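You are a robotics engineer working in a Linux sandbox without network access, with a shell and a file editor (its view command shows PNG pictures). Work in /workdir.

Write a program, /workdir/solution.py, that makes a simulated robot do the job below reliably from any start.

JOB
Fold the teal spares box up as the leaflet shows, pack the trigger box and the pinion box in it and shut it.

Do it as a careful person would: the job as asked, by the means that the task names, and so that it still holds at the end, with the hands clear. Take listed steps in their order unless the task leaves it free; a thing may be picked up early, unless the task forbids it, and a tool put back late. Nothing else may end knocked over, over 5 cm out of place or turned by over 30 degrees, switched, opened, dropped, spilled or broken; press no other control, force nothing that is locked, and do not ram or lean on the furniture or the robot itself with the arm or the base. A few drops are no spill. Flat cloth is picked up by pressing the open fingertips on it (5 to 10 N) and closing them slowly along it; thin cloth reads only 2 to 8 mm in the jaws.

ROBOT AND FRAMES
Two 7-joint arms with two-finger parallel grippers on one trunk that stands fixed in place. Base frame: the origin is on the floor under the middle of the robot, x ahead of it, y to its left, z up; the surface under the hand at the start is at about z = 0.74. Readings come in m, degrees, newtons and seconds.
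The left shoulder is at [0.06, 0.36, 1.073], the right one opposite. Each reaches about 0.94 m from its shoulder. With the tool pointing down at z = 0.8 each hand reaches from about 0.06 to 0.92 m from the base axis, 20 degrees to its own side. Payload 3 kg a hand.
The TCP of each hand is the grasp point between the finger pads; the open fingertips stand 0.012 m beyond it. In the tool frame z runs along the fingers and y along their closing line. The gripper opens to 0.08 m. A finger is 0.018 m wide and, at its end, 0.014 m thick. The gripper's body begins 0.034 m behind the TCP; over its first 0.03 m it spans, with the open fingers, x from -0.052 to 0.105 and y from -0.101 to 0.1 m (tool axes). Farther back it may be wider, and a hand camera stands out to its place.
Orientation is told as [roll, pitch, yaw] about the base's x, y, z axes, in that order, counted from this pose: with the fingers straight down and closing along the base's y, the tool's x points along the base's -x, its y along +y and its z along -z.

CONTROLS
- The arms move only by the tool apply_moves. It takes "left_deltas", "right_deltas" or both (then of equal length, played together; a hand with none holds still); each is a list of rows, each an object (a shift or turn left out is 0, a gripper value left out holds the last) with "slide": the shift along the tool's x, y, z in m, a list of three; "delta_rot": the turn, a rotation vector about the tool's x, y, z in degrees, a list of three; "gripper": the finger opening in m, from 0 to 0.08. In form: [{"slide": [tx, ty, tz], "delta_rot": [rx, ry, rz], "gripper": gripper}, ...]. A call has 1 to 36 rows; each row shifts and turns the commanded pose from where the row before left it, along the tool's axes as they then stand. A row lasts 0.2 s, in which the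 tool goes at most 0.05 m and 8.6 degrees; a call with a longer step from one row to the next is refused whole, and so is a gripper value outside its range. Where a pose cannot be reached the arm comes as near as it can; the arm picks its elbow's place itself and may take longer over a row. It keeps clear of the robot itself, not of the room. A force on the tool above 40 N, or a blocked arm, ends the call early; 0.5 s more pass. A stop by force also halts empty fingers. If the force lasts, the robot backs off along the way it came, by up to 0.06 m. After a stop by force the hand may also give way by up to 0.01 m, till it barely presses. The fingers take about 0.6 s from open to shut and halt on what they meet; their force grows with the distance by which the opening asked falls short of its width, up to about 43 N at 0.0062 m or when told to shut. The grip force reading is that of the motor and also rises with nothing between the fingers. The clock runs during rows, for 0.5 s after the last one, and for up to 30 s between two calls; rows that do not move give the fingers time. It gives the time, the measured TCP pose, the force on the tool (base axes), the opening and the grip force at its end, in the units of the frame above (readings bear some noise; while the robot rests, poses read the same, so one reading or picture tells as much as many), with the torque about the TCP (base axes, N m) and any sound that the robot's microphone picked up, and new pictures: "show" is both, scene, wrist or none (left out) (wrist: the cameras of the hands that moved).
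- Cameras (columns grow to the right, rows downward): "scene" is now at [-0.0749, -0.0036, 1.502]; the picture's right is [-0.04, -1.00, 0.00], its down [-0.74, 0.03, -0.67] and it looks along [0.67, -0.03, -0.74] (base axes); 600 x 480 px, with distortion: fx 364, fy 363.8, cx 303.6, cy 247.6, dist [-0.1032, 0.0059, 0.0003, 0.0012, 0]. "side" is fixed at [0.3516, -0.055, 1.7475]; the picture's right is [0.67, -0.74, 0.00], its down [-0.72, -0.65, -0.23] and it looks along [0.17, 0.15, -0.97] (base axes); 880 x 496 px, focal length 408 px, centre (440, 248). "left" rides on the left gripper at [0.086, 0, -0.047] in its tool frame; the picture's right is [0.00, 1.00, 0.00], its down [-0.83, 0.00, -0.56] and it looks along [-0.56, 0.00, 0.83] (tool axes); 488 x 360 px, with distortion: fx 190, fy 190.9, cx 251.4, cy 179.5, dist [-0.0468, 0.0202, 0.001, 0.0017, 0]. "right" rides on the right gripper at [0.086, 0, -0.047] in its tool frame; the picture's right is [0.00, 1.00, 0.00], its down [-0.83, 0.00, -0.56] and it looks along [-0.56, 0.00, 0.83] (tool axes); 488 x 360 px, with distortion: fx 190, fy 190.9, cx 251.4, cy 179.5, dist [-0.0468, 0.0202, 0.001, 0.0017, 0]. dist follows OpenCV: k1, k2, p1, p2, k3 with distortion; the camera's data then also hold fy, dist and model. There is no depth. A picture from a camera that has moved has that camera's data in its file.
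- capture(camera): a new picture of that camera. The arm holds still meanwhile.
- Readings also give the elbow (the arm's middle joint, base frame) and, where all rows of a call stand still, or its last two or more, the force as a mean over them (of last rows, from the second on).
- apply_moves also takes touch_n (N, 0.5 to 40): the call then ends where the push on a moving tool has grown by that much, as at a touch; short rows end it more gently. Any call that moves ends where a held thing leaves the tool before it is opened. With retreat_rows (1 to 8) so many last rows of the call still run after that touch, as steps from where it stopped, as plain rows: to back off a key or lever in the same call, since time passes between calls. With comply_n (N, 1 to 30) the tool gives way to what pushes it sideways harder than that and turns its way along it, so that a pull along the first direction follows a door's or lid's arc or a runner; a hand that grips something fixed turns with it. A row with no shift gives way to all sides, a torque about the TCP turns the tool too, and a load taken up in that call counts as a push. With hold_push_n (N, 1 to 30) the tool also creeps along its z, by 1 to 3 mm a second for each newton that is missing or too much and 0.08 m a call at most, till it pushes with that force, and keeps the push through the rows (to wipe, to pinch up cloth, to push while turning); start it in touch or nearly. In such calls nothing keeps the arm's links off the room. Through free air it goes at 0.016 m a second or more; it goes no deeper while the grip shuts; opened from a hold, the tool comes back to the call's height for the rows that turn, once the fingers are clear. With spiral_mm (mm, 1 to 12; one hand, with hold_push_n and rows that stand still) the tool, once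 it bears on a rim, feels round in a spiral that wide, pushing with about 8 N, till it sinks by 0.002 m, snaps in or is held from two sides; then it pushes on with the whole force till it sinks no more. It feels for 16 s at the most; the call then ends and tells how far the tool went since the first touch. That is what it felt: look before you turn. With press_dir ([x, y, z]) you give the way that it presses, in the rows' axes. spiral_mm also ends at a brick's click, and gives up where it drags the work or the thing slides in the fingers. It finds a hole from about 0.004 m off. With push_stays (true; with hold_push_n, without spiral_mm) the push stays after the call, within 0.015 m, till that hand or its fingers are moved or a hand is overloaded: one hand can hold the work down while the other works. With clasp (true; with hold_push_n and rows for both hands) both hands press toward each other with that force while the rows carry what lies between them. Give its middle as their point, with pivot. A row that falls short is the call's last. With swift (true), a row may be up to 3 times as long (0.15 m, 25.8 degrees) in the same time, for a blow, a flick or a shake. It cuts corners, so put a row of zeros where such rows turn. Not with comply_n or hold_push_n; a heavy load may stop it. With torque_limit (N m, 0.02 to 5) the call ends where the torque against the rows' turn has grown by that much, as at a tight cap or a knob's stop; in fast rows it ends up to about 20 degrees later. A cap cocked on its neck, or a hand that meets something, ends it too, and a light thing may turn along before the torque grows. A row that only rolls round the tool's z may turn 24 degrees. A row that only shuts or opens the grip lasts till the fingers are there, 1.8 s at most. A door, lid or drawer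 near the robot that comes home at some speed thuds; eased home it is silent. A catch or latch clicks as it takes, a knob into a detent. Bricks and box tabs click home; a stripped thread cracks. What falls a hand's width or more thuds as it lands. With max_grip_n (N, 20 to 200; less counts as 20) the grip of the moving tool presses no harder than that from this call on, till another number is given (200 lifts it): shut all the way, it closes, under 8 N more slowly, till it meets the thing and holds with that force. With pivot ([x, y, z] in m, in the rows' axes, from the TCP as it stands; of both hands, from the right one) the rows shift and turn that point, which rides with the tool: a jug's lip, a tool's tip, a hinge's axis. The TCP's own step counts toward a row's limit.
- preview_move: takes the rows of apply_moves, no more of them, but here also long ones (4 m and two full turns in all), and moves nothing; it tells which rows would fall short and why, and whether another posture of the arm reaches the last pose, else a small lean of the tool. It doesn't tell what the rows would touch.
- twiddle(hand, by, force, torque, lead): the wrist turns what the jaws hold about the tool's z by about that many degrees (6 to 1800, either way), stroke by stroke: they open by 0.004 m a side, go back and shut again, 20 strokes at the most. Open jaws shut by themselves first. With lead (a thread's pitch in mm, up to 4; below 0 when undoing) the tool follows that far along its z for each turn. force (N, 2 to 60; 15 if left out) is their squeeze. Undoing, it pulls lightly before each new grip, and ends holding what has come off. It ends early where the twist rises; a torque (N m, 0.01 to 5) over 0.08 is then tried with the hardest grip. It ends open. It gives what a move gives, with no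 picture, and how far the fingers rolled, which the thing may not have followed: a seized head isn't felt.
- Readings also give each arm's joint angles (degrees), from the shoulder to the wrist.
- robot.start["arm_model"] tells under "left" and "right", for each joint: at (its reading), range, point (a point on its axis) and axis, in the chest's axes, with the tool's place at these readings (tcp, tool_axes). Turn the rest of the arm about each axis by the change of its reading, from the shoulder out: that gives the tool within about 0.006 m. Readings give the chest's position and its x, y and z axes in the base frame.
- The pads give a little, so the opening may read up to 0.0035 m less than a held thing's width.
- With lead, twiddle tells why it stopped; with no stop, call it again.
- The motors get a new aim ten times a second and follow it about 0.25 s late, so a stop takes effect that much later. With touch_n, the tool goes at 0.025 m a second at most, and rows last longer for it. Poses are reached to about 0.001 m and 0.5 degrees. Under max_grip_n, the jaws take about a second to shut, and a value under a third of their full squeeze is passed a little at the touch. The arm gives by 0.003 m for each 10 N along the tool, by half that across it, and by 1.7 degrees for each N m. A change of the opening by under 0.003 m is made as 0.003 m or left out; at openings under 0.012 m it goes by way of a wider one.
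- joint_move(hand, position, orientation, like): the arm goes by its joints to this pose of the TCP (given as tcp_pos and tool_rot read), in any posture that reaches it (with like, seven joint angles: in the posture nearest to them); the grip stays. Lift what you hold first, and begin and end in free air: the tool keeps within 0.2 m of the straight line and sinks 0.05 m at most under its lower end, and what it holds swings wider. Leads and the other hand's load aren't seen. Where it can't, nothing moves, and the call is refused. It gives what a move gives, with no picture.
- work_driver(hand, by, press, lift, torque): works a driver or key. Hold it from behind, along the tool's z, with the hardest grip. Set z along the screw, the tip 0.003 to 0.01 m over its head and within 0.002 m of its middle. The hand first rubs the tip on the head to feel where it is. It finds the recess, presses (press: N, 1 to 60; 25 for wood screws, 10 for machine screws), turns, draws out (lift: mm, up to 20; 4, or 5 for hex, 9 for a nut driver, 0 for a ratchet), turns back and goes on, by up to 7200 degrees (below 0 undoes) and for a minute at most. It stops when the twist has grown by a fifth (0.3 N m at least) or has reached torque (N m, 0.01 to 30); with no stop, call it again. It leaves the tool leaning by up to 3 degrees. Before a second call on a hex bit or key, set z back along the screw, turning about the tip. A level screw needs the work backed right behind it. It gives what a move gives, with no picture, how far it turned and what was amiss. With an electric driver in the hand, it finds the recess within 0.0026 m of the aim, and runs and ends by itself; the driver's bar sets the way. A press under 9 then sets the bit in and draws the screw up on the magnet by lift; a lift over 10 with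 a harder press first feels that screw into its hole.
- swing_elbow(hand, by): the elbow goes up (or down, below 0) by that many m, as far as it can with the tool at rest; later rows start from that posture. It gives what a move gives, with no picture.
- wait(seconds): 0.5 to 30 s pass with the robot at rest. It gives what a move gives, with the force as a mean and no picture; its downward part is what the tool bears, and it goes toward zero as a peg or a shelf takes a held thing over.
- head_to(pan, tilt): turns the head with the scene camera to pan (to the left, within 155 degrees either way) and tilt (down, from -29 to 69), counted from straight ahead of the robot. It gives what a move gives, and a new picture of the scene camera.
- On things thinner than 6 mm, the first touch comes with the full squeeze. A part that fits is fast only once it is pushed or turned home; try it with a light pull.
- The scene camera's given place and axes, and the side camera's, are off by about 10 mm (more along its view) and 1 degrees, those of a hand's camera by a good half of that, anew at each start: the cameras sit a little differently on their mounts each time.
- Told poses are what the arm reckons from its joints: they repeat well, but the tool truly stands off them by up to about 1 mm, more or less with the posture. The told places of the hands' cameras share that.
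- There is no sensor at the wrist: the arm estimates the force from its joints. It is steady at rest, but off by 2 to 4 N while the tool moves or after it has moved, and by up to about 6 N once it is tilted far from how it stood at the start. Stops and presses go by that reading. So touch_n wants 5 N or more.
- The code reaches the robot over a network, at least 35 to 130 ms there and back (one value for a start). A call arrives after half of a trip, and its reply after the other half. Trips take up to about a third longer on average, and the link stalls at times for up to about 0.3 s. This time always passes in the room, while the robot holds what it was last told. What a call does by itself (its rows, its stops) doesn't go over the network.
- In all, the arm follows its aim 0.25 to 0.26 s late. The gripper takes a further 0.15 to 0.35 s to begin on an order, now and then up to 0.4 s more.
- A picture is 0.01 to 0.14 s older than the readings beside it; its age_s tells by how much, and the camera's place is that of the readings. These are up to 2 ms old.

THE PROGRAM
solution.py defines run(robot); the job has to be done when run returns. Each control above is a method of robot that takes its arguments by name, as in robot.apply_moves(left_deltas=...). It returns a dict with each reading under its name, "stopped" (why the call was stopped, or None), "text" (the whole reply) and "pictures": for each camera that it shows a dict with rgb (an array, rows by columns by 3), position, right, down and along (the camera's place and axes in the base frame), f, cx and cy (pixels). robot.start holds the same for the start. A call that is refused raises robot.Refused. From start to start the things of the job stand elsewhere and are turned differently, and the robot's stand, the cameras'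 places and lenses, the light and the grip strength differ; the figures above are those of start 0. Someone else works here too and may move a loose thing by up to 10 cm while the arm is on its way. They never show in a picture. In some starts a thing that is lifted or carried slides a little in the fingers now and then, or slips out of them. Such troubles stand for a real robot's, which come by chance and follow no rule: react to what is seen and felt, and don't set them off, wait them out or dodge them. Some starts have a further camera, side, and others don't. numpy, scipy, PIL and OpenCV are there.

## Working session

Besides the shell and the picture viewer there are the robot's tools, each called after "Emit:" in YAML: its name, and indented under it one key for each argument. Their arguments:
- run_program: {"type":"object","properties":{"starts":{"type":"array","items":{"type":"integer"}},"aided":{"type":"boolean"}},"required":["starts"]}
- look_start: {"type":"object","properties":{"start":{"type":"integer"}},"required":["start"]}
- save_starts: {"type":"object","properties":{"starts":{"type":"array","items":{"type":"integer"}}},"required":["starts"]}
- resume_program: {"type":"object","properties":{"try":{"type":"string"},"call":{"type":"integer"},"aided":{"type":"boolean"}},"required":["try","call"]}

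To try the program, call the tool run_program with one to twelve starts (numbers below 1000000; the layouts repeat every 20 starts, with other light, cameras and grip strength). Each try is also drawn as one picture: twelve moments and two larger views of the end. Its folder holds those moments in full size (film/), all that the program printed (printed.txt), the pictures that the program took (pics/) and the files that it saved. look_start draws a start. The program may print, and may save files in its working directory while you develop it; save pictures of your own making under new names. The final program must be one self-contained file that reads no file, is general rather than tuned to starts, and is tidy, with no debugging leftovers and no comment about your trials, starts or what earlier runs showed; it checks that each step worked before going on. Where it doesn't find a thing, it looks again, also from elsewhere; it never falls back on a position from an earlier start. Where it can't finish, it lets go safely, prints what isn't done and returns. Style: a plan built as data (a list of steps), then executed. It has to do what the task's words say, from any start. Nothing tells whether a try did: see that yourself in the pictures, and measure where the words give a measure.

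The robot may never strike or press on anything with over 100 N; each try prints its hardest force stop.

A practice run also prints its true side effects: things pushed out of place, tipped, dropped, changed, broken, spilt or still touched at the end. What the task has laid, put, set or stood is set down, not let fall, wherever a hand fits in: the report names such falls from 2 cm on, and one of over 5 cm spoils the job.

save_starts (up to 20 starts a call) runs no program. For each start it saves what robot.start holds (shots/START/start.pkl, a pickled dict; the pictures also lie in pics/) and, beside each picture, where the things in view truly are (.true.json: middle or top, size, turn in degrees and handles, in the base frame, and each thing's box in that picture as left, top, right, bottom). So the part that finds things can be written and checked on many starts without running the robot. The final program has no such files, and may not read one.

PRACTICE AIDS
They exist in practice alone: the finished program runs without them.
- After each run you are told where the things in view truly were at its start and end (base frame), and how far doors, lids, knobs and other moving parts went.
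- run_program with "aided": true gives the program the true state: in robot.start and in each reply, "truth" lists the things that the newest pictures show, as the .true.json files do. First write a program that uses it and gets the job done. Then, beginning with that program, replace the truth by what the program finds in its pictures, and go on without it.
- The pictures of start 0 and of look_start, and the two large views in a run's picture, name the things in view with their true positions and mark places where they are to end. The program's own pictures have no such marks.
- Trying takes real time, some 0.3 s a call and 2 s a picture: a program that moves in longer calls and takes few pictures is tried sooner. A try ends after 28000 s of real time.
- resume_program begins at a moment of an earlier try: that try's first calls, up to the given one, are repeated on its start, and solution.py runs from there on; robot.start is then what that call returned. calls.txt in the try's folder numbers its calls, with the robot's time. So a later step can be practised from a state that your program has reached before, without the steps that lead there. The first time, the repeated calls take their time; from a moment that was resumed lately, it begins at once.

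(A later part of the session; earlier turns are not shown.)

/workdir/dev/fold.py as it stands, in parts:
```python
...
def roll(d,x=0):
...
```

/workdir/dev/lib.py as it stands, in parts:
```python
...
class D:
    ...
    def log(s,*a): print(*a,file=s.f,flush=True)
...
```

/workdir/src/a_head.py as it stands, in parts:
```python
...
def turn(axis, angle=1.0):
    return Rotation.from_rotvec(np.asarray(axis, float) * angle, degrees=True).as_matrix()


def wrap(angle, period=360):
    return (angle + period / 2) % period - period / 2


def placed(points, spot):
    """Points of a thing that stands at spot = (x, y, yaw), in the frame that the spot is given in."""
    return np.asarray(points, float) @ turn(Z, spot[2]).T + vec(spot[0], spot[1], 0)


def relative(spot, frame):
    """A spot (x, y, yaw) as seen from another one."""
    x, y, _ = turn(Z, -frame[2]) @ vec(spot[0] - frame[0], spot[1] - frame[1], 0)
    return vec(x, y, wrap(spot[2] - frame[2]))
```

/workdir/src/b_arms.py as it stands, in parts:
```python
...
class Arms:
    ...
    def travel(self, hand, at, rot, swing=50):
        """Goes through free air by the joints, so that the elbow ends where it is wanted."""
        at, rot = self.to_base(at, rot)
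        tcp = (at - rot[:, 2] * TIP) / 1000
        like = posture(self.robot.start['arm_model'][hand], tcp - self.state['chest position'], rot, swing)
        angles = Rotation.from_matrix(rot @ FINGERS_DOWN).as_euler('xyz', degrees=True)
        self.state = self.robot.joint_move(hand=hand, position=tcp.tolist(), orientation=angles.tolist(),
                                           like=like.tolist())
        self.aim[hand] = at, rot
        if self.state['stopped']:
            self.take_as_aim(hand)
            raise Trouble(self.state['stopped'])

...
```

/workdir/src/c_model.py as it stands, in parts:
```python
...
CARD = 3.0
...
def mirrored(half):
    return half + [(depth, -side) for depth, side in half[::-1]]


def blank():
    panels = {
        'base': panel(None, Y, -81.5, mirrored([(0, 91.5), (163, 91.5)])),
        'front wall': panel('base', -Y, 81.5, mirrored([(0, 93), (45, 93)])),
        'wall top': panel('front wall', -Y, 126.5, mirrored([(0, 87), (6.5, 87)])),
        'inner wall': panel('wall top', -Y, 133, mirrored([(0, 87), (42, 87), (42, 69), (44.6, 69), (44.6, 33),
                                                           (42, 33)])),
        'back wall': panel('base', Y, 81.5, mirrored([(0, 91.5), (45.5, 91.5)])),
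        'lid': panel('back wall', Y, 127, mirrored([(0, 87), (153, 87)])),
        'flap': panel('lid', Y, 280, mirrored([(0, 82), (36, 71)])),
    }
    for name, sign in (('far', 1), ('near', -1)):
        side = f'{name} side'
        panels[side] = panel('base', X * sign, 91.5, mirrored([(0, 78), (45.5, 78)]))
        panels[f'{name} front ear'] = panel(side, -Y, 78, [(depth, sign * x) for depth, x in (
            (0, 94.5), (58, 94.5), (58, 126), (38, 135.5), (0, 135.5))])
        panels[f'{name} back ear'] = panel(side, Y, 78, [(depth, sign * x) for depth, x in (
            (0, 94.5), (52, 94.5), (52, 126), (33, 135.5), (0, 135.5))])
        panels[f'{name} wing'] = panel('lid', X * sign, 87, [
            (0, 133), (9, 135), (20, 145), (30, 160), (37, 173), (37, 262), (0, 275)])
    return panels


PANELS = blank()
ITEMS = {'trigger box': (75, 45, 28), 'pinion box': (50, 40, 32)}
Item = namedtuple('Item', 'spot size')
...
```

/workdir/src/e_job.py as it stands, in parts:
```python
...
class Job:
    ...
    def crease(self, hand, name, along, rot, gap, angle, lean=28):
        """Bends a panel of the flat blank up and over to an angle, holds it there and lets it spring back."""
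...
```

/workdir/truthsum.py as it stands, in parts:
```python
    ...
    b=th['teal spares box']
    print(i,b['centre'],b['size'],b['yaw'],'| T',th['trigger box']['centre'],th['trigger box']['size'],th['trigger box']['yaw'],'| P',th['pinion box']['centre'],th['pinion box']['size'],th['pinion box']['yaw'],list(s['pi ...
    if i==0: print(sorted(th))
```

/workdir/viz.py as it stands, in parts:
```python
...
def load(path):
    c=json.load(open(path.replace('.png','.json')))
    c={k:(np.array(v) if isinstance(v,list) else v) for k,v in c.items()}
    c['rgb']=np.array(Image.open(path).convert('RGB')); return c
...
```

```bash
cd /workdir; cat >> src/c_model.py <<'EOF'
def cuboid(size):
    return np.array([(x, y, z) for x in (-0.5, 0.5) for y in (-0.5, 0.5) for z in (0, 1)]) * size


def panel_frames(spot, angles):
    """For each panel, the rotation and shift that take it from the flat blank to its place on the bench."""
    frames = {None: (turn(Z, spot[2]), vec(spot[0], spot[1], 0))}
    for name, part in PANELS.items():
        rot, shift = frames[part.parent]
        fold, hinge = turn(np.cross(part.out, Z), angles[name]), part.hinge + Z * CARD / 2
        frames[name] = rot @ fold, shift + rot @ (hinge - fold @ hinge)
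    return frames


def within(points, outline):
    """Which points lie inside a convex outline that runs anticlockwise."""
    along = np.roll(outline, -1, axis=0) - outline
    offset = points[:, None] - outline
    return (along[:, 0] * offset[..., 1] - along[:, 1] * offset[..., 0] >= 0).all(axis=1)


def edge_samples(part, spacing=7):
    """Points on a panel's outline, their outward normals, and which of them are cut edge and not crease."""
    points, normals = [], []
    for a, b in zip(part.outline, np.roll(part.outline, -1, axis=0)):
        length = np.linalg.norm(b - a)
        for share in np.linspace(3.5 / length, 1 - 3.5 / length, int(length // spacing)):
            points.append(a + share * (b - a))
            normals.append(np.cross(b - a, Z) / length)
    points, normals = np.array(points), np.array(normals)
    joined = [within(points + 0.5 * normals, other.outline) for other in PANELS.values()]
    return points, normals, ~np.any(joined, axis=0)


EDGES = {name: edge_samples(part) for name, part in PANELS.items()}


def carried_by(names):
    """The panels that move when these creases do."""
    moved = list(names)
    for name, part in PANELS.items():
        if part.parent in moved and name not in moved:
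            moved.append(name)
    return moved


def in_the_way(item, place):
    """Whether an item lies where the blank and the fingers round it need the bench."""
    corners = placed(cuboid(item.size), relative(item.spot, place))
    return bool(np.any((np.abs(corners[:, 0]) < 185) & (corners[:, 1] > -220) & (corners[:, 1] < 350)))


EOF
python3 - <<'EOF'
s=open('/workdir/src/c_model.py').read()
s=s.replace("""mirrored([(0, 87), (42, 87), (42, 69), (44.6, 69), (44.6, 33),
                                                           (42, 33)])),""","""mirrored([(0, 87), (43, 87)])),""")
open('/workdir/src/c_model.py','w').write(s)
EOF
cat > src/d_eyes.py <<'EOF'
# ---------------------------------------------------------------- seeing

TEAL = 0.2    # least (green - red) / (green + red) of the card
CELL = 4      # of the top view
GRID = np.stack(np.meshgrid(np.arange(100, 1050, CELL), np.arange(-650, 850, CELL), [0], indexing='ij'), -1)[:, :, 0]
MOUNT_SPREAD = {'scene': (12, 12, 20, 1, 1, 1), LEFT: (6, 6, 9, 0.7, 0.7, 0.7), RIGHT: (6, 6, 9, 0.7, 0.7, 0.7)}

Edges = namedtuple('Edges', 'panel flat pixel normal outer')


def sample(image, pixels):
    pixels = np.asarray(pixels, np.float32)
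    return cv2.remap(image, pixels[..., 0], pixels[..., 1], cv2.INTER_LINEAR)


def tealness(rgb):
    return (rgb[..., 1] - rgb[..., 0]) / (rgb[..., 1] + rgb[..., 0] + 12)


def disc(radius):
    return cv2.getStructuringElement(cv2.MORPH_ELLIPSE, (2 * radius + 1, 2 * radius + 1))


class View:
    """A picture with its camera. Points are in the base frame, in mm, with z counted from the bench."""

    def __init__(self, camera, picture, bench, mounts):
        self.camera, self.mounts = camera, mounts
        self.rgb = np.asarray(picture['rgb'], np.float32)
        self.teal = cv2.GaussianBlur(tealness(self.rgb), (0, 0), 0.6)
        self.told_at = vec(*picture['position']) * 1000 - Z * bench
        self.told_axes = np.array([picture['right'], picture['down'], picture['along']], float).T
        self.focal = vec(picture['f'], picture.get('fy', picture['f']))
        self.centre = vec(picture['cx'], picture['cy'])
        self.distortion = picture.get('dist', (0, 0, 0, 0, 0))

    @property
    def at(self):
        return self.told_at + self.told_axes @ self.mounts[self.camera][:3]

    @property
    def axes(self):
        return self.told_axes @ turn(self.mounts[self.camera][3:])

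    def project(self, points):
        seen = (points - self.at) @ self.axes
        x, y = np.moveaxis(np.clip(seen[..., :2] / np.maximum(seen[..., 2:], 1), -1.7, 1.7), -1, 0)
        k1, k2, p1, p2, k3 = self.distortion
        square = x * x + y * y
        gain = 1 + square * (k1 + square * (k2 + square * k3))
        bent = [x * gain + 2 * p1 * x * y + p2 * (square + 2 * x * x),
                y * gain + 2 * p2 * x * y + p1 * (square + 2 * y * y)]
        return np.stack(bent, axis=-1) * self.focal + self.centre

    def point_at_height(self, pixel, z):
        ray = cv2.undistortPoints(((pixel - self.centre) / self.focal)[None, None], np.eye(3), vec(*self.distortion))
        ray = self.axes @ vec(*ray[0, 0], 1)
        return self.at + ray * (z - self.at[2]) / min(ray[2], -1e-3)

    def from_above(self):
        return sample(self.rgb, self.project(GRID))

    def shadow(self, points):
        """Where points lie in the top view, as (column, row)."""
        on_bench = self.at + (points - self.at) * (self.at[2] / (self.at[2] - points[:, 2:]))
        return (on_bench - GRID[0, 0])[:, 1::-1] / CELL

    def hidden(self, points, owners, frames):
        """Which points have another panel between them and the camera, and which have one on their ray at all."""
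        behind, covered = np.zeros((2, len(points)), bool)
        eye = self.at
        for index, (name, part) in enumerate(PANELS.items()):
            rot, shift = frames[name]
            start, rays = (eye - shift) @ rot, (points - eye) @ rot
            share = (CARD / 2 - start[2]) / (rays[:, 2] + 1e-9)
            hit = within(start + rays * share[:, None], part.outline) & (share > 0) & (owners != index)
            behind |= hit & (share < 1)
            covered |= hit
        return behind, covered

    def edges(self, frames, names=PANELS):
        """The edges of the panels' visible faces that should show against the bench or by their brown flutes."""
        parts = []
        for name in names:
            (rot, shift), (points, normals, cut) = frames[name], EDGES[name]
            flat = points + Z * CARD / 2 * np.sign((self.at - shift) @ rot[:, 2] - CARD / 2)
            parts.append((np.full(len(flat), list(PANELS).index(name)), flat, flat @ rot.T + shift, normals @ rot.T,
                          np.cross(Z, normals) @ rot.T, cut))
        owners, flat, points, out, along, cut = map(np.concatenate, zip(*parts))
        pixel = self.project(points)
        normal = (self.project(points + along) - pixel)[:, ::-1] * (1, -1)
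        normal /= np.linalg.norm(normal, axis=1, keepdims=True) + 1e-9
        normal *= np.sign(((self.project(points + out) - pixel) * normal).sum(axis=1, keepdims=True))
        behind, _ = self.hidden(points, owners, frames)
        _, covered = self.hidden(points + 5 * out, owners, frames)
        flutes = cut & (((self.at - points) * out).sum(axis=1) > 0.3 * np.linalg.norm(self.at - points, axis=1))
        framed = ((pixel > 6) & (pixel < vec(*self.teal.shape[::-1]) - 7)).all(axis=1)
        keep = framed & ~behind & (flutes | ~covered)
        return Edges(owners[keep], flat[keep], pixel[keep], normal[keep], ~covered[keep])

    def steps(self, edges, reach):
        """How sharply the teal ends at each of several offsets across each edge point."""
        offsets = np.arange(-reach - 1, reach + 1.1, 0.5)
        pixels = edges.pixel[:, None] + offsets[:, None] * edges.normal[:, None]
        along = edges.normal[:, None, ::-1] * (1.5, -1.5)
        lines = [sample(self.teal, pixels + along * side) for side in (-1, 0, 1)]
        drop = np.min([line[:, :-4] - line[:, 4:] for line in lines], axis=0)
        return offsets[2:-2], drop * (lines[1][:, :-4] > TEAL * 0.6)

    def support(self, edges, reach):
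        """For each edge point, from 0 to 1, how well the picture shows an edge there."""
        if not len(edges.pixel):
            return np.zeros(0)
        return np.clip((self.steps(edges, reach)[1].max(axis=1) - 0.03) / 0.1, 0, 1)

    def match(self, edges, reach):
        """The edge points that the picture shows within reach (pixels), moved to where it shows them."""
        if not len(edges.pixel):
            return edges
        offsets, drop = self.steps(edges, reach + 0.5)
        best = 1 + np.argmax((drop * (1 - 0.5 * (offsets / reach) ** 2))[:, 1:-1], axis=1)
        before, peak, after = (drop[np.arange(len(best)), best + k] for k in (-1, 0, 1))
        offset = offsets[best] + 0.25 * np.clip((after - before) / np.maximum(2 * peak - before - after, 1e-6), -2, 2)
        moved = edges._replace(pixel=edges.pixel + offset[:, None] * edges.normal)
        return Edges(*(field[peak > 0.08] for field in moved))


class Eyes:
    """Keeps track of the box and its creases by fitting their edges to the pictures, and finds the items."""

    def __init__(self, robot):
        self.robot = robot
        self.bench = 740.0
        self.mounts = {camera: np.zeros(6) for camera in MOUNT_SPREAD}
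        self.box = None
        self.angles = dict.fromkeys(PANELS, 0.0)

    def view(self, camera):
        return View(camera, self.robot.capture(camera=camera)['pictures'][camera], self.bench, self.mounts)

    def agreement(self, views):
        """The share of the box's outline that the pictures confirm, in the better half of them."""
        frames = panel_frames(self.box, self.angles)
        shares = []
        for view in views:
            edges = view.edges(frames)
            shares.append(view.support(edges, 1)[edges.outer].sum() / max(edges.outer.sum(), 40))
        return np.median(shares)

    def fit(self, views, reaches, creases=(), cameras=()):
        """Adjusts the box's spot, and these creases and cameras' mounts, till the edges lie on the pictures'."""
        expected = np.r_[self.box, [self.angles[name] for name in creases], np.zeros(6 * len(cameras))]
        spread = np.r_[200, 200, 40, [6] * len(creases), [s for camera in cameras for s in MOUNT_SPREAD[camera]]]
        values = np.r_[expected[:3 + len(creases)], [v for camera in cameras for v in self.mounts[camera]]]

        def apply(values):
            self.box = values[:3].copy()
            self.angles.update(zip(creases, values[3:]))
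            self.mounts.update(zip(cameras, values[3 + len(creases):].reshape(-1, 6).copy()))
            return panel_frames(self.box, self.angles)

        def misses(values):
            frames = apply(values)
            rots, shifts = (np.array([frames[name][k] for name in PANELS]) for k in (0, 1))
            return np.concatenate([
                ((view.project(np.einsum('nij,nj->ni', rots[e.panel], e.flat) + shifts[e.panel]) - e.pixel)
                 * e.normal).sum(axis=1) for view, e in zip(views, found)])

        for reach in reaches:
            frames = apply(values)
            found = [view.match(view.edges(frames), reach) for view in views]
            for tolerance in (reach, reach / 2, reach / 4):
                miss = misses(values)
                slopes = np.transpose([(misses(values + nudge) - miss) / 0.01 for nudge in np.eye(len(values)) * 0.01])
                weighted = slopes.T / (1 + (miss / max(tolerance, 0.5)) ** 2)
                values = values - np.linalg.solve(weighted @ slopes + np.diag(spread ** -2.0),
                                                  weighted @ miss + (values - expected) / spread ** 2)
        apply(values)

    def search_box(self):
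        """Finds the box anywhere on the bench by its teal outline in the head's picture."""
        view = self.view('scene')
        teal = np.pad(np.where(tealness(view.from_above()) > TEAL, 1, -1).astype(np.float32), 100, constant_values=-1)
        guess = vec(500, 100, 0) if self.box is None else self.box
        middle = view.shadow(vec(guess[0], guess[1], 0)[None])[0] - 100
        best = (0, None)
        for yaw in guess[2] + (np.arange(-180, 180, 3) if self.box is None else np.arange(-42, 43, 3)):
            frames = panel_frames((guess[0], guess[1], yaw), self.angles)
            shape = np.zeros((201, 201), np.float32)
            for name, part in PANELS.items():
                corners = view.shadow(part.outline @ frames[name][0].T + frames[name][1]) - middle
                cv2.fillConvexPoly(shape, np.round(corners).astype(np.int32), 1)
            _, score, _, (column, row) = cv2.minMaxLoc(cv2.matchTemplate(teal, shape / shape.sum(), cv2.TM_CCORR))
            if score > best[0]:
                best = score, vec(*GRID[row, column, :2], yaw)
        if best[0] < 0.4:
            return False
        self.box = best[1]
        self.fit([view], (8, 5, 3, 2))
        return True

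    def calibrate(self, views):
        for camera in self.mounts:
            box, own = self.box, [view for view in views if view.camera == camera]
            self.fit(own, (20, 12, 8, 5, 3), cameras=[camera])
            self.box = box
        self.fit(views, (20, 6, 3, 2, 2), cameras=list(self.mounts))
        return min(self.agreement([view]) for view in views) > 0.45

    def scan(self, views, creases):
        """Tries each of these creases over its whole range and keeps the angle that the pictures support best."""
        def support(name, angle):
            frames = panel_frames(self.box, {**self.angles, name: angle})
            return sum((view.support(view.edges(frames, carried_by([name])), 2) - 0.25).sum() for view in views)

        for name in creases:
            self.angles[name] = max([self.angles[name], *range(-30, 125, 4)], key=lambda angle: support(name, angle))

    def follow_box(self, creases=()):
        """Measures where the box stands and how far these creases are bent; tells whether the result fits."""
        views = [self.view(camera) for camera in self.mounts]
        self.fit(views, (12, 8, 5, 3))
        self.scan(views, creases)
        self.fit(views, (5, 3, 2, 2), [name for name in PANELS if name in creases or self.angles[name] > 1])
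        return self.agreement(views) > 0.5

    def find_item(self, name, camera='scene'):
        """Fits the item's shape, lying on any of its faces, to the patches of its colour."""
        view = self.view(camera)
        red, green, blue = np.moveaxis(cv2.GaussianBlur(view.rgb, (0, 0), 0.7) + 3, -1, 0)
        if name == 'trigger box':
            mask = (red > 1.9 * green) & (red > 1.7 * blue)
        else:
            wood = (red > 1.15 * green) & (green > 1.15 * blue)
            mask = (np.maximum(red, green) < 0.55 * np.median(red[wood])) & (red < 1.5 * blue) & (green < 1.35 * red)
        mask = cv2.morphologyEx(mask.astype(np.uint8), cv2.MORPH_OPEN, disc(1))
        mask = cv2.morphologyEx(mask, cv2.MORPH_CLOSE, disc(2))
        length, width, height = ITEMS[name]
        best = (0.72, None)
        for contour in cv2.findContours(mask, cv2.RETR_EXTERNAL, cv2.CHAIN_APPROX_NONE)[0]:
            patch = (contour + np.array([[0.5, 0], [-0.5, 0], [0, 0.5], [0, -0.5]])).reshape(-1, 2)
            hull = cv2.convexHull(patch.astype(np.float32))
            area, start = cv2.contourArea(hull), view.point_at_height(patch.mean(axis=0), height / 2)

            def overlap(spot, size):
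                shape = cv2.convexHull(view.project(placed(cuboid(size), spot)).astype(np.float32))
                common = cv2.intersectConvexConvex(hull, shape)[0]
                return common / (area + cv2.contourArea(shape) - common)

            if not (200 < start[0] < 900 and abs(start[1]) < 550) or overlap((*start[:2], 0), ITEMS[name]) < 0.3:
                continue
            for size, doubt in (((length, width, height), 0), ((length, height, width), 0.05),
                                ((width, height, length), 0.05)):
                for yaw in (0, 45, 90, 135):
                    first = vec(start[0], start[1], yaw)
                    fit = minimize(lambda spot: -overlap(spot, size), first, method='Nelder-Mead', options={
                        'initial_simplex': [first, *(first + np.diag([5, 5, 15]))], 'xatol': 0.2, 'fatol': 1e-3})
                    if -fit.fun - doubt > best[0]:
                        best = -fit.fun - doubt, Item(fit.x, size)
        return best[1]

    def clearance(self, ignored):
        """For each cell of the top view, how far the bare bench reaches round it; the blank counts as bare."""
        items = [self.find_item(name) for name in ignored]
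        view = self.view('scene')
        top = cv2.GaussianBlur(view.from_above(), (0, 0), 1) + 3
        hue = np.log(top[..., :2] / top[..., 1:])
        ring = placed([(x, y, 0) for x in (-150, 150) for y in range(-150, 300, 10)]
                      + [(x, y, 0) for x in range(-150, 150, 5) for y in (-200, 335)], self.box)
        wood = np.median(sample(hue, view.shadow(ring)[None])[0], axis=0)
        bare = (np.abs(hue - wood) < (0.14, 0.17)).all(axis=-1).astype(np.uint8)
        frames = panel_frames(self.box, self.angles)
        loose = np.zeros_like(bare)
        for corners in ([part.outline @ frames[name][0].T + frames[name][1] for name, part in PANELS.items()]
                        + [placed(cuboid(item.size), item.spot) for item in items if item]):
            cv2.fillConvexPoly(loose, cv2.convexHull(np.round(view.shadow(corners)).astype(np.int32)), 1)
        hanging = cv2.dilate(1 - (bare | cv2.dilate(loose, disc(3))), disc(1))
        bare = cv2.morphologyEx(bare | cv2.dilate(loose, disc(3)), cv2.MORPH_CLOSE, disc(1))
        return CELL * (cv2.distanceTransform(bare, cv2.DIST_L2, 5) - cv2.distanceTransform(1 - bare, cv2.DIST_L2, 5))
EOF
cat > dev/load.py <<'EOF'
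import glob,pickle,json,numpy as np,cv2,sys
from PIL import Image
src=''.join(open(f).read() for f in sorted(glob.glob('/workdir/src/[a-d]_*.py')))
exec(compile(src,'src','exec'))
class Fake:
    def __init__(s,pics): s.pics=pics
    def capture(s,camera): return {'pictures':s.pics}
def shot(n):
    st=pickle.load(open(f'/workdir/shots/{n}/start.pkl','rb')); T={}
    for f in glob.glob(f'/workdir/shots/{n}/pics/*.true.json'):
        for t in json.load(open(f))['things']: T[t['name']]=t
    return st,T
def pic(path):
    c=json.load(open(path.replace('.png','.json'))); c['rgb']=np.array(Image.open(path).convert('RGB')); return c
def tile(ims,cols,out):
    ims=list(ims)
    while len(ims)%cols: ims.append(ims[0]*0)
    Image.fromarray(np.vstack([np.hstack(ims[i:i+cols]) for i in range(0,len(ims),cols)]).clip(0,255).astype('uint8')).save(out)
EOF
cat > dev/t1.py <<'EOF'
from load import *
import time
ims=[]
for n in range(20):
    st,T=shot(n); e=Eyes(Fake(st['pictures'])); t0=time.time()
    ok=e.search_box(); b=T['teal spares box']
    o=f"{n} {ok} err {np.round(e.box-vec(b['centre'][0]*1000,b['centre'][1]*1000,b['yaw']),0)} ag {e.agreement([e.view('scene')]):.2f} {time.time()-t0:.1f}s"
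    for k in ITEMS:
        it=e.find_item(k); t=T[k]
        o+=f" | {k[:3]} "+(f"{np.round(it.spot[:2]-vec(*t['centre'][:2])*1000)} {wrap(it.spot[2]-t['yaw'],180):.0f} {it.size[2]}" if it else 'None')
    c=e.clearance(ITEMS); top=e.view('scene').from_above()
    top[(c<0)]*=.3; top[np.abs(c)<5]=(255,255,0); ims.append(top[::-1,::-1])
    print(o,f'{time.time()-t0:.1f}s')
tile(ims,4,'/workdir/pics/c.png')
EOF
cd dev; python3 t1.py
```

```text
0 True err [-3. 19. -0.] ag 0.88 0.6s | tri [4. 6.] -0 28 | pin None 0.9s
1 True err [-13.   1.   0.] ag 0.91 0.5s | tri [-4. -8.] 0 28 | pin None 0.7s
2 True err [-10.   8.  -0.] ag 0.91 0.6s | tri [-14.  11.] -7 28 | pin None 0.9s
3 True err [3. 4. 1.] ag 0.92 0.5s | tri [11.  5.] 1 28 | pin None 0.9s
4 True err [ -7. -36.   1.] ag 0.81 0.5s | tri [  2. -36.] -0 28 | pin None 0.8s
5 True err [-3. 16.  1.] ag 0.92 0.5s | tri [ 2. 16.] 1 28 | pin None 0.8s
6 True err [26. -6. -1.] ag 0.87 0.5s | tri [ 28. -17.] -1 28 | pin None 0.9s
7 True err [-3. 25.  1.] ag 0.93 0.5s | tri [ 3. 28.] -4 28 | pin None 0.8s
8 True err [-31.   4.   0.] ag 0.53 0.5s | tri [-41.   8.] 8 28 | pin [-28.   8.] 5 32 0.8s
9 True err [-20.  19.  -0.] ag 0.90 0.5s | tri [-24.  24.] -6 28 | pin [-18.  20.] 15 32 0.8s
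10 True err [26. -4. -0.] ag 0.93 0.5s | tri None | pin [ 188. -290.] 51 32 1.1s
11 True err [13. 23.  0.] ag 0.92 0.5s | tri [15. 19.] 1 28 | pin None 0.8s
12 True err [-4.  7.  1.] ag 0.93 0.5s | tri [-1.  7.] -2 28 | pin [-3.  8.] -61 32 0.9s
13 True err [ 6. 17. -0.] ag 0.91 0.5s | tri [5. 9.] -2 28 | pin None 0.9s
14 True err [ 6. 16.  0.] ag 0.94 0.6s | tri [ 7. 12.] 1 28 | pin None 0.8s
15 True err [-8. 15.  0.] ag 0.91 0.5s | tri [-10.  21.] -4 28 | pin None 0.9s
16 True err [-9.  3.  1.] ag 0.90 0.5s | tri [-12.   7.] -0 28 | pin None 1.1s
17 True err [-14.  17.  -0.] ag 0.90 0.6s | tri [-15.  10.] 0 28 | pin None 0.9s
18 True err [  5. -14.   0.] ag 0.44 0.6s | tri [ 0. -3.] -1 28 | pin None 0.9s
19 True err [31.  7. -0.] ag 0.89 0.6s | tri [34. -4.] 0 28 | pin None 0.9s
```

View /workdir/pics/c.png

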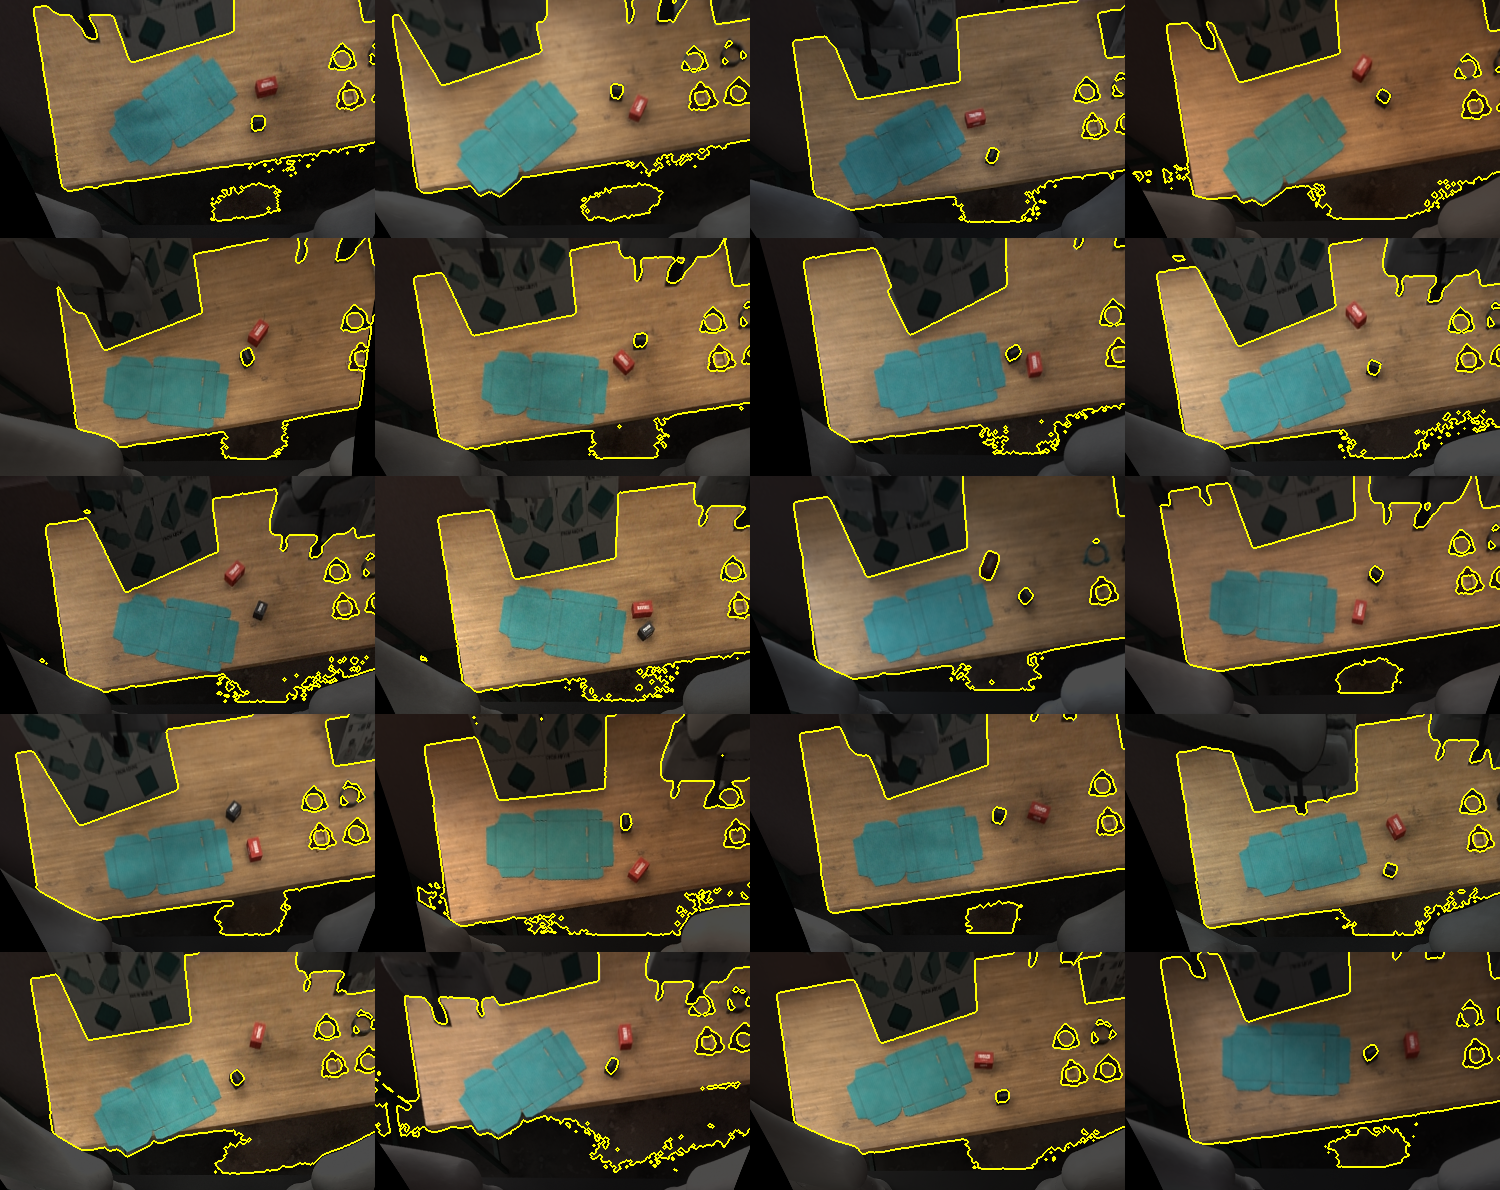

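```bash
cd /workdir/dev; cat > t2.py <<'EOF'
from load import *
ims=[]
for n in range(20):
    st,T=shot(n); e=Eyes(Fake(st['pictures'])); e.search_box(); b=T['teal spares box']; off=e.box[:2]-vec(*b['centre'][:2])*1000
    v=e.view('scene'); row=[]
    for k in ITEMS:
        p=vec(*T[k]['centre'][:2],0.014)*1000+vec(*off,0); u,w=v.project(p).astype(int)
        row.append(cv2.resize(v.rgb[w-22:w+22,u-22:u+22],None,fx=4,fy=4,interpolation=cv2.INTER_NEAREST))
    ims.append(np.hstack(row))
    top=v.from_above(); col=(-150+650)//4
    pr=top[25:95,col-1:col+2].mean((1,2)); k=np.argmax(pr>.45*pr[-10:].mean())
    print(n,100+4*(25+k),np.round(pr[k-7:k+9]).astype(int))
tile(ims,4,'/workdir/pics/c.png')
EOF
python3 t2.py
```

```text
0 408 [ 32  28  27  27  27  27  36  61  59  55  75 100 105 107 112 113]
1 416 [ 26  24  23  23  24  25  32  57  69  71  73  89 107 103 100 106]
2 304 [21 22 19 21 20 20 21 44 56 52 70 90 89 91 96 98]
3 372 [ 25  27  30  30  27  26  49  56  56  64  96 106 107 113 113 113]
4 304 [ 25  22  19  19  21  20  24  64  70  67  84 110 117 122 126 123]
5 316 [ 24  23  21  21  22  21  26  55  54  59  89 103 104 108 112 112]
6 324 [ 26  26  27  26  25  24  30  46  49  50  71  93 101 104 106 105]
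7 316 [ 27  28  29  27  28  25  25  50  51  52  84 107 106 109 115 115]
8 288 [ 23  24  23  20  18  17  32  43  41  60  92  91  94  98 101  96]
9 280 [ 22  23  21  20  20  20  20  51  61  60  89 115 116 119 121 118]
10 336 [ 31  29  25  21  17  19  37  61  63  64  80  94  96 102 104 101]
11 376 [ 33  33  32  32  32  31  30  49  62  60  63  86  97  96 100 105]
12 328 [ 23  26  26  24  24  23  31  53  53  57  89  99  92  94 106 109]
13 308 [ 20  21  20  20  22  22  24  53  66  63  68  88  93  99 104 102]
14 360 [ 28  28  30  31  32  32  39  58  60  59  74  95  99 105 107 107]
15 304 [ 23  24  27  26  24  19  37  62  59  75 104 111 118 121 117 115]
16 376 [ 27  24  23  45  56  53  49 112 127 124 126 130 128 129 131 137]
17 200 []
18 200 []
19 388 [17 18 20 21 21 23 37 45 45 48 68 82 84 87 88 86]
```

View /workdir/pics/c.png

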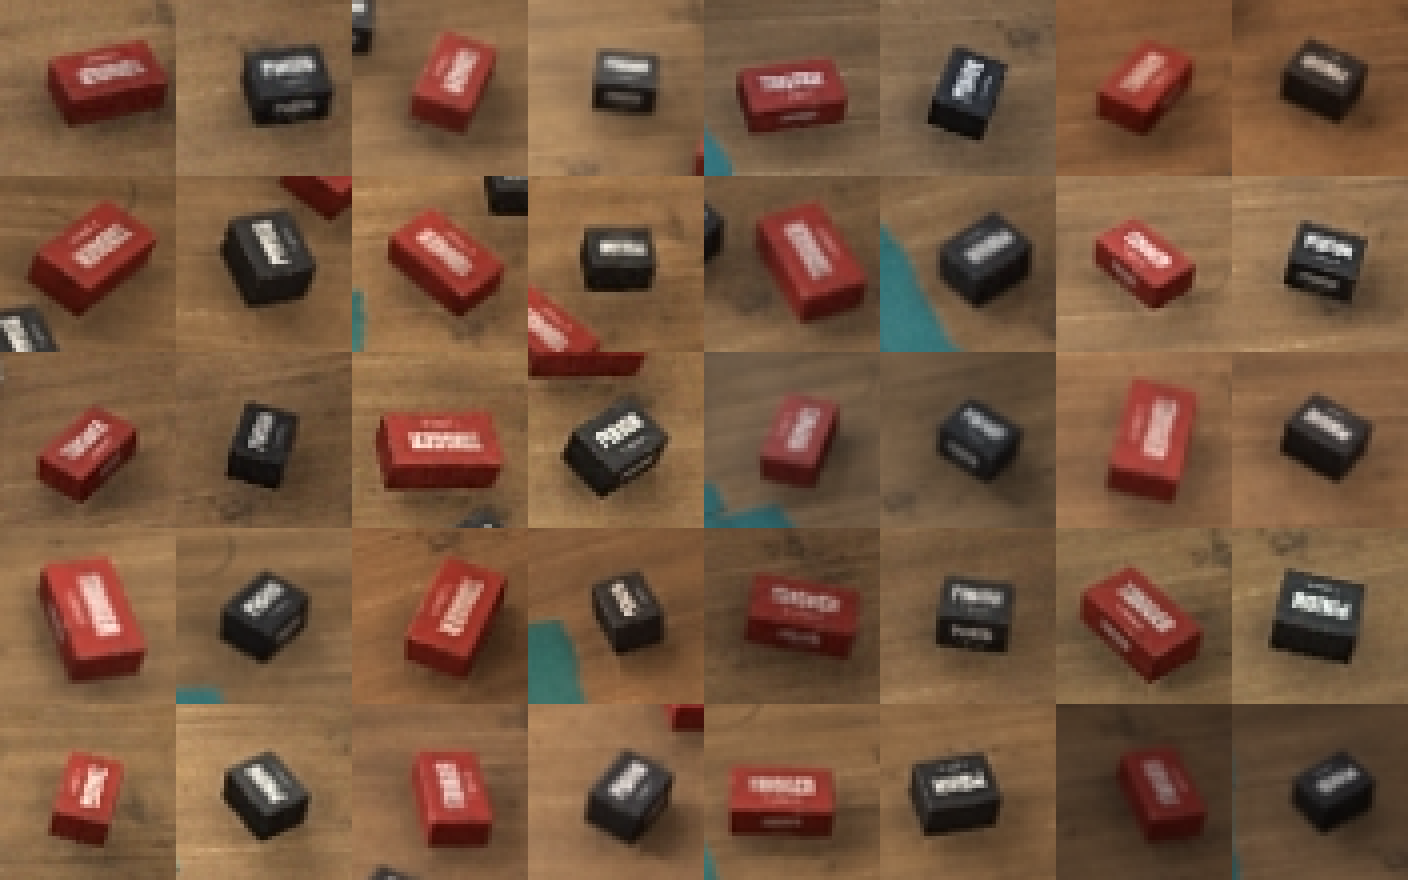

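```bash
cd /workdir; python3 - <<'EOF'
s=open('src/d_eyes.py').read()
i=s.index("    def find_item(self")
s=s[:i]+'''    def find_item(self, name, camera='scene'):
        """Fits the item's shape, lying on any of its faces, to the patches of its colour."""
        view = self.view(camera)
        mask = cv2.morphologyEx(view.patches(name), cv2.MORPH_OPEN, disc(1))
        length, width, height = ITEMS[name]
        best = (0.72, None)
        for contour in cv2.findContours(mask, cv2.RETR_EXTERNAL, cv2.CHAIN_APPROX_NONE)[0]:
            patch = (contour + np.array([[0.5, 0], [-0.5, 0], [0, 0.5], [0, -0.5]])).reshape(-1, 2)
            hull = cv2.convexHull(patch.astype(np.float32))
            area, start = cv2.contourArea(hull), view.point_at_height(patch.mean(axis=0), height / 2)

            def overlap(spot, size):
                shape = cv2.convexHull(view.project(placed(cuboid(size), spot)).astype(np.float32))
                common = cv2.intersectConvexConvex(hull, shape)[0]
                return common / (area + cv2.contourArea(shape) - common)

            solid = cv2.contourArea(contour) > 0.5 * area
            within_reach = 200 < start[0] < 900 and abs(start[1]) < 550
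            if not solid or not within_reach or overlap((start[0], start[1], 0), ITEMS[name]) < 0.3:
                continue
            for size, doubt in (((length, width, height), 0), ((length, height, width), 0.05),
                                ((width, height, length), 0.05)):
                for yaw in (0, 45, 90, 135):
                    first = vec(start[0], start[1], yaw)
                    fit = minimize(lambda spot: -overlap(spot, size), first, method='Nelder-Mead', options={
                        'initial_simplex': [first, *(first + np.diag([5, 5, 15]))], 'xatol': 0.2, 'fatol': 1e-3})
                    if -fit.fun - doubt > best[0]:
                        best = -fit.fun - doubt, Item(fit.x, size)
        return best[1]

    def clearance(self, ignored):
        """For each cell of the top view, how far the bench is bare round it, but for the box and these items."""
        items = [self.find_item(name) for name in ignored]
        view = self.view('scene')
        wood = cv2.morphologyEx(sample(view.patches('wood'), view.project(GRID)), cv2.MORPH_OPEN, disc(2))
        outlines = cv2.findContours(wood, cv2.RETR_EXTERNAL, cv2.CHAIN_APPROX_SIMPLE)[0]
        bench = cv2.fillConvexPoly(np.zeros_like(wood), cv2.convexHull(max(outlines, key=cv2.contourArea)), 1)
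        bench[BENCH_FACE:] &= bench[:-BENCH_FACE].copy()
        frames = panel_frames(self.box, self.angles)
        loose = np.zeros_like(wood)
        for corners in ([part.outline @ frames[name][0].T + frames[name][1] for name, part in PANELS.items()]
                        + [placed(cuboid(item.size), item.spot) for item in items if item]):
            cv2.fillConvexPoly(loose, cv2.convexHull(np.round(view.shadow(corners)).astype(np.int32)), 1)
        bare = bench & cv2.morphologyEx(wood | cv2.dilate(loose, disc(4)), cv2.MORPH_CLOSE, disc(2))
        return CELL * (cv2.distanceTransform(bare, cv2.DIST_L2, 5) - cv2.distanceTransform(1 - bare, cv2.DIST_L2, 5))

    def choose_work_place(self):
        """The spot nearest to the handiest one where the blank and the fingers round it have bare bench."""
        clearance = self.clearance(ITEMS).astype(np.float32)
        rim = ([(-168, y, 0) for y in range(-130, 241, 20)] + [(188, y, 0) for y in range(-140, 281, 20)]
               + [(x, y, 0) for x in range(-120, 121, 20) for y in (-205, 345)])
        places = np.array([(x, y) for x in range(400, 640, 4) for y in range(20, 160, 10)], float)
        best = (np.inf, None)
        for yaw in range(-20, 26):
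            points = placed(rim, (0, 0, yaw))[:, :2] + places[:, None]
            lack = np.maximum(6 - sample(clearance, (points - GRID[0, 0, :2])[..., ::-1] / CELL), 0)
            cost = (lack ** 2).mean(axis=1) + (((places - HANDIEST[:2]) / (40, 25)) ** 2).sum(axis=1)
            cost += ((yaw - HANDIEST[2]) / 10) ** 2
            if cost.min() < best[0]:
                best = cost.min(), vec(*places[cost.argmin()], yaw)
        return best[1]

    def choose_parking(self, name, item, work_place):
        """A spot near the item that is out of the blank's way and leaves room for the fingers."""
        clearance = self.clearance([name])
        spots = GRID.reshape(-1, 3)
        ahead = np.max([((spots - vec(x, y, 0)) @ turn(Z, yaw))[:, 1] for x, y, yaw in (work_place, self.box)], axis=0)
        cost = (np.linalg.norm(spots[:, :2] - item.spot[:2], axis=1) + 10 * np.maximum(65 - clearance.ravel(), 0)
                + 10 * np.maximum(ahead + 275, 0) + 10 * np.maximum(np.abs(spots[:, 0] - 550) - 170, 0))
        return vec(*spots[cost.argmin(), :2], work_place[2])


'''
s=s.replace('''    def from_above(self):
        return sample(self.rgb, self.project(GRID))
''','''    def patches(self, kind):
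        """The pixels whose hue is nearest to this kind's. Hues are taken against the wood's, which undoes a cast."""
        rgb = cv2.GaussianBlur(self.rgb, (0, 0), 0.7) + 3
        hue, light = np.log(rgb[..., ::2] / rgb[..., 1:2]), rgb.mean(axis=-1)
        brown = (hue[..., 0] > 0.1) & (hue[..., 1] < -0.15) & (light > 45)
        if brown.sum() < 200:
            return np.zeros(light.shape, np.uint8)
        hue -= np.median(hue[brown], axis=0)
        nearest = np.argmin([((hue - shade) ** 2).sum(axis=-1) for shade in HUES.values()], axis=0)
        found = nearest == list(HUES).index(kind)
        if kind == 'wood':
            found &= light > 0.38 * np.median(light[brown])
        return found.astype(np.uint8)
''')
s=s.replace("np.where(tealness(view.from_above()) > TEAL, 1, -1).astype(np.float32)","np.sign(sample(view.teal, view.project(GRID)) - TEAL)")
s=s.replace('''Edges = namedtuple''','''BENCH_FACE = 4    # cells of the top view that the bench's front face takes up
HANDIEST = vec(510, 80, 8)
HUES = {'wood': (0, 0), 'trigger box': (0.8, 0.4), 'pinion box': (-0.3, 0.45), 'card': (-1.0, 0.45)}

Edges = namedtuple''')
open('src/d_eyes.py','w').write(s)
s=open('dev/t1.py').read()
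s=s.replace("top=e.view('scene').from_above()","v=e.view('scene'); top=sample(v.rgb,v.project(GRID)); wp=e.choose_work_place(); o+=f' {wp}'")
s=s.replace("ims.append(top[::-1,::-1])","cv2.polylines(top,[np.round(v.shadow(placed([(-168,-205,0),(188,-205,0),(188,345,0),(-168,345,0)],wp))).astype(np.int32)],True,(255,0,255)); ims.append(top[::-1,::-1])")
open('dev/t1.py','w').write(s)
EOF
cd dev; python3 t1.py
```

```text
0 True err [-3. 19. -0.] ag 0.88 0.6s | tri [5. 6.] -3 28 | pin [5. 6.] -17 32 [552.  80.   9.] 1.6s
1 True err [-13.   1.   0.] ag 0.91 0.6s | tri None | pin None [540. 100.   9.] 1.5s
2 True err [-10.   8.  -0.] ag 0.91 0.6s | tri [-14.  11.] -7 28 | pin None [508.  70.   9.] 1.4s
3 True err [3. 4. 1.] ag 0.92 0.5s | tri None | pin None [508.  80.   8.] 1.5s
4 True err [ -7. -36.   1.] ag 0.81 0.6s | tri [  1. -35.] 3 28 | pin None [492.  90.  14.] 1.4s
5 True err [-3. 16.  1.] ag 0.92 0.6s | tri [ 3. 17.] -7 28 | pin None [508.  80.   8.] 1.4s
6 True err [26. -6. -1.] ag 0.87 0.6s | tri [ 29. -17.] -2 28 | pin None [492.  80.  10.] 1.5s
7 True err [-3. 25.  1.] ag 0.93 0.6s | tri [ 3. 28.] -9 28 | pin None [488.  90.  13.] 1.5s
8 True err [-31.   4.   0.] ag 0.53 0.5s | tri [-39.   8.] 10 28 | pin None [468.  80.  17.] 1.4s
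9 True err [-20.  19.  -0.] ag 0.90 0.6s | tri [-24.  24.] -7 28 | pin None [480.  80.  11.] 1.5s
10 True err [26. -4. -0.] ag 0.93 0.6s | tri None | pin None [488.  80.   8.] 1.4s
11 True err [13. 23.  0.] ag 0.92 0.5s | tri None | pin [-265.  -87.] 76 32 [520.  80.   9.] 1.6s
12 True err [-4.  7.  1.] ag 0.93 0.5s | tri [-1.  6.] -5 28 | pin None [496.  80.   7.] 1.3s
13 True err [ 6. 17. -0.] ag 0.91 0.5s | tri [5. 8.] 1 28 | pin None [508.  80.   8.] 1.4s
14 True err [ 6. 16.  0.] ag 0.94 0.5s | tri [10. 11.] -0 28 | pin None [508.  80.   8.] 1.4s
15 True err [-8. 15.  0.] ag 0.91 0.5s | tri [-9. 21.] -6 28 | pin None [468.  70.   9.] 1.4s
16 True err [-9.  3.  1.] ag 0.90 0.5s | tri [-10.   7.] -0 28 | pin None [512.  70.   8.] 1.4s
17 True err [-14.  17.  -0.] ag 0.90 0.5s | tri [-11.  10.] -3 28 | pin None [596.  80.   8.] 1.4s
18 True err [  5. -14.   0.] ag 0.44 0.5s | tri [ 3. -4.] -2 28 | pin None [508.  80.   7.] 1.4s
19 True err [31.  7. -0.] ag 0.89 0.5s | tri [34. -4.] -1 28 | pin None [528.  90.   8.] 1.3s
```

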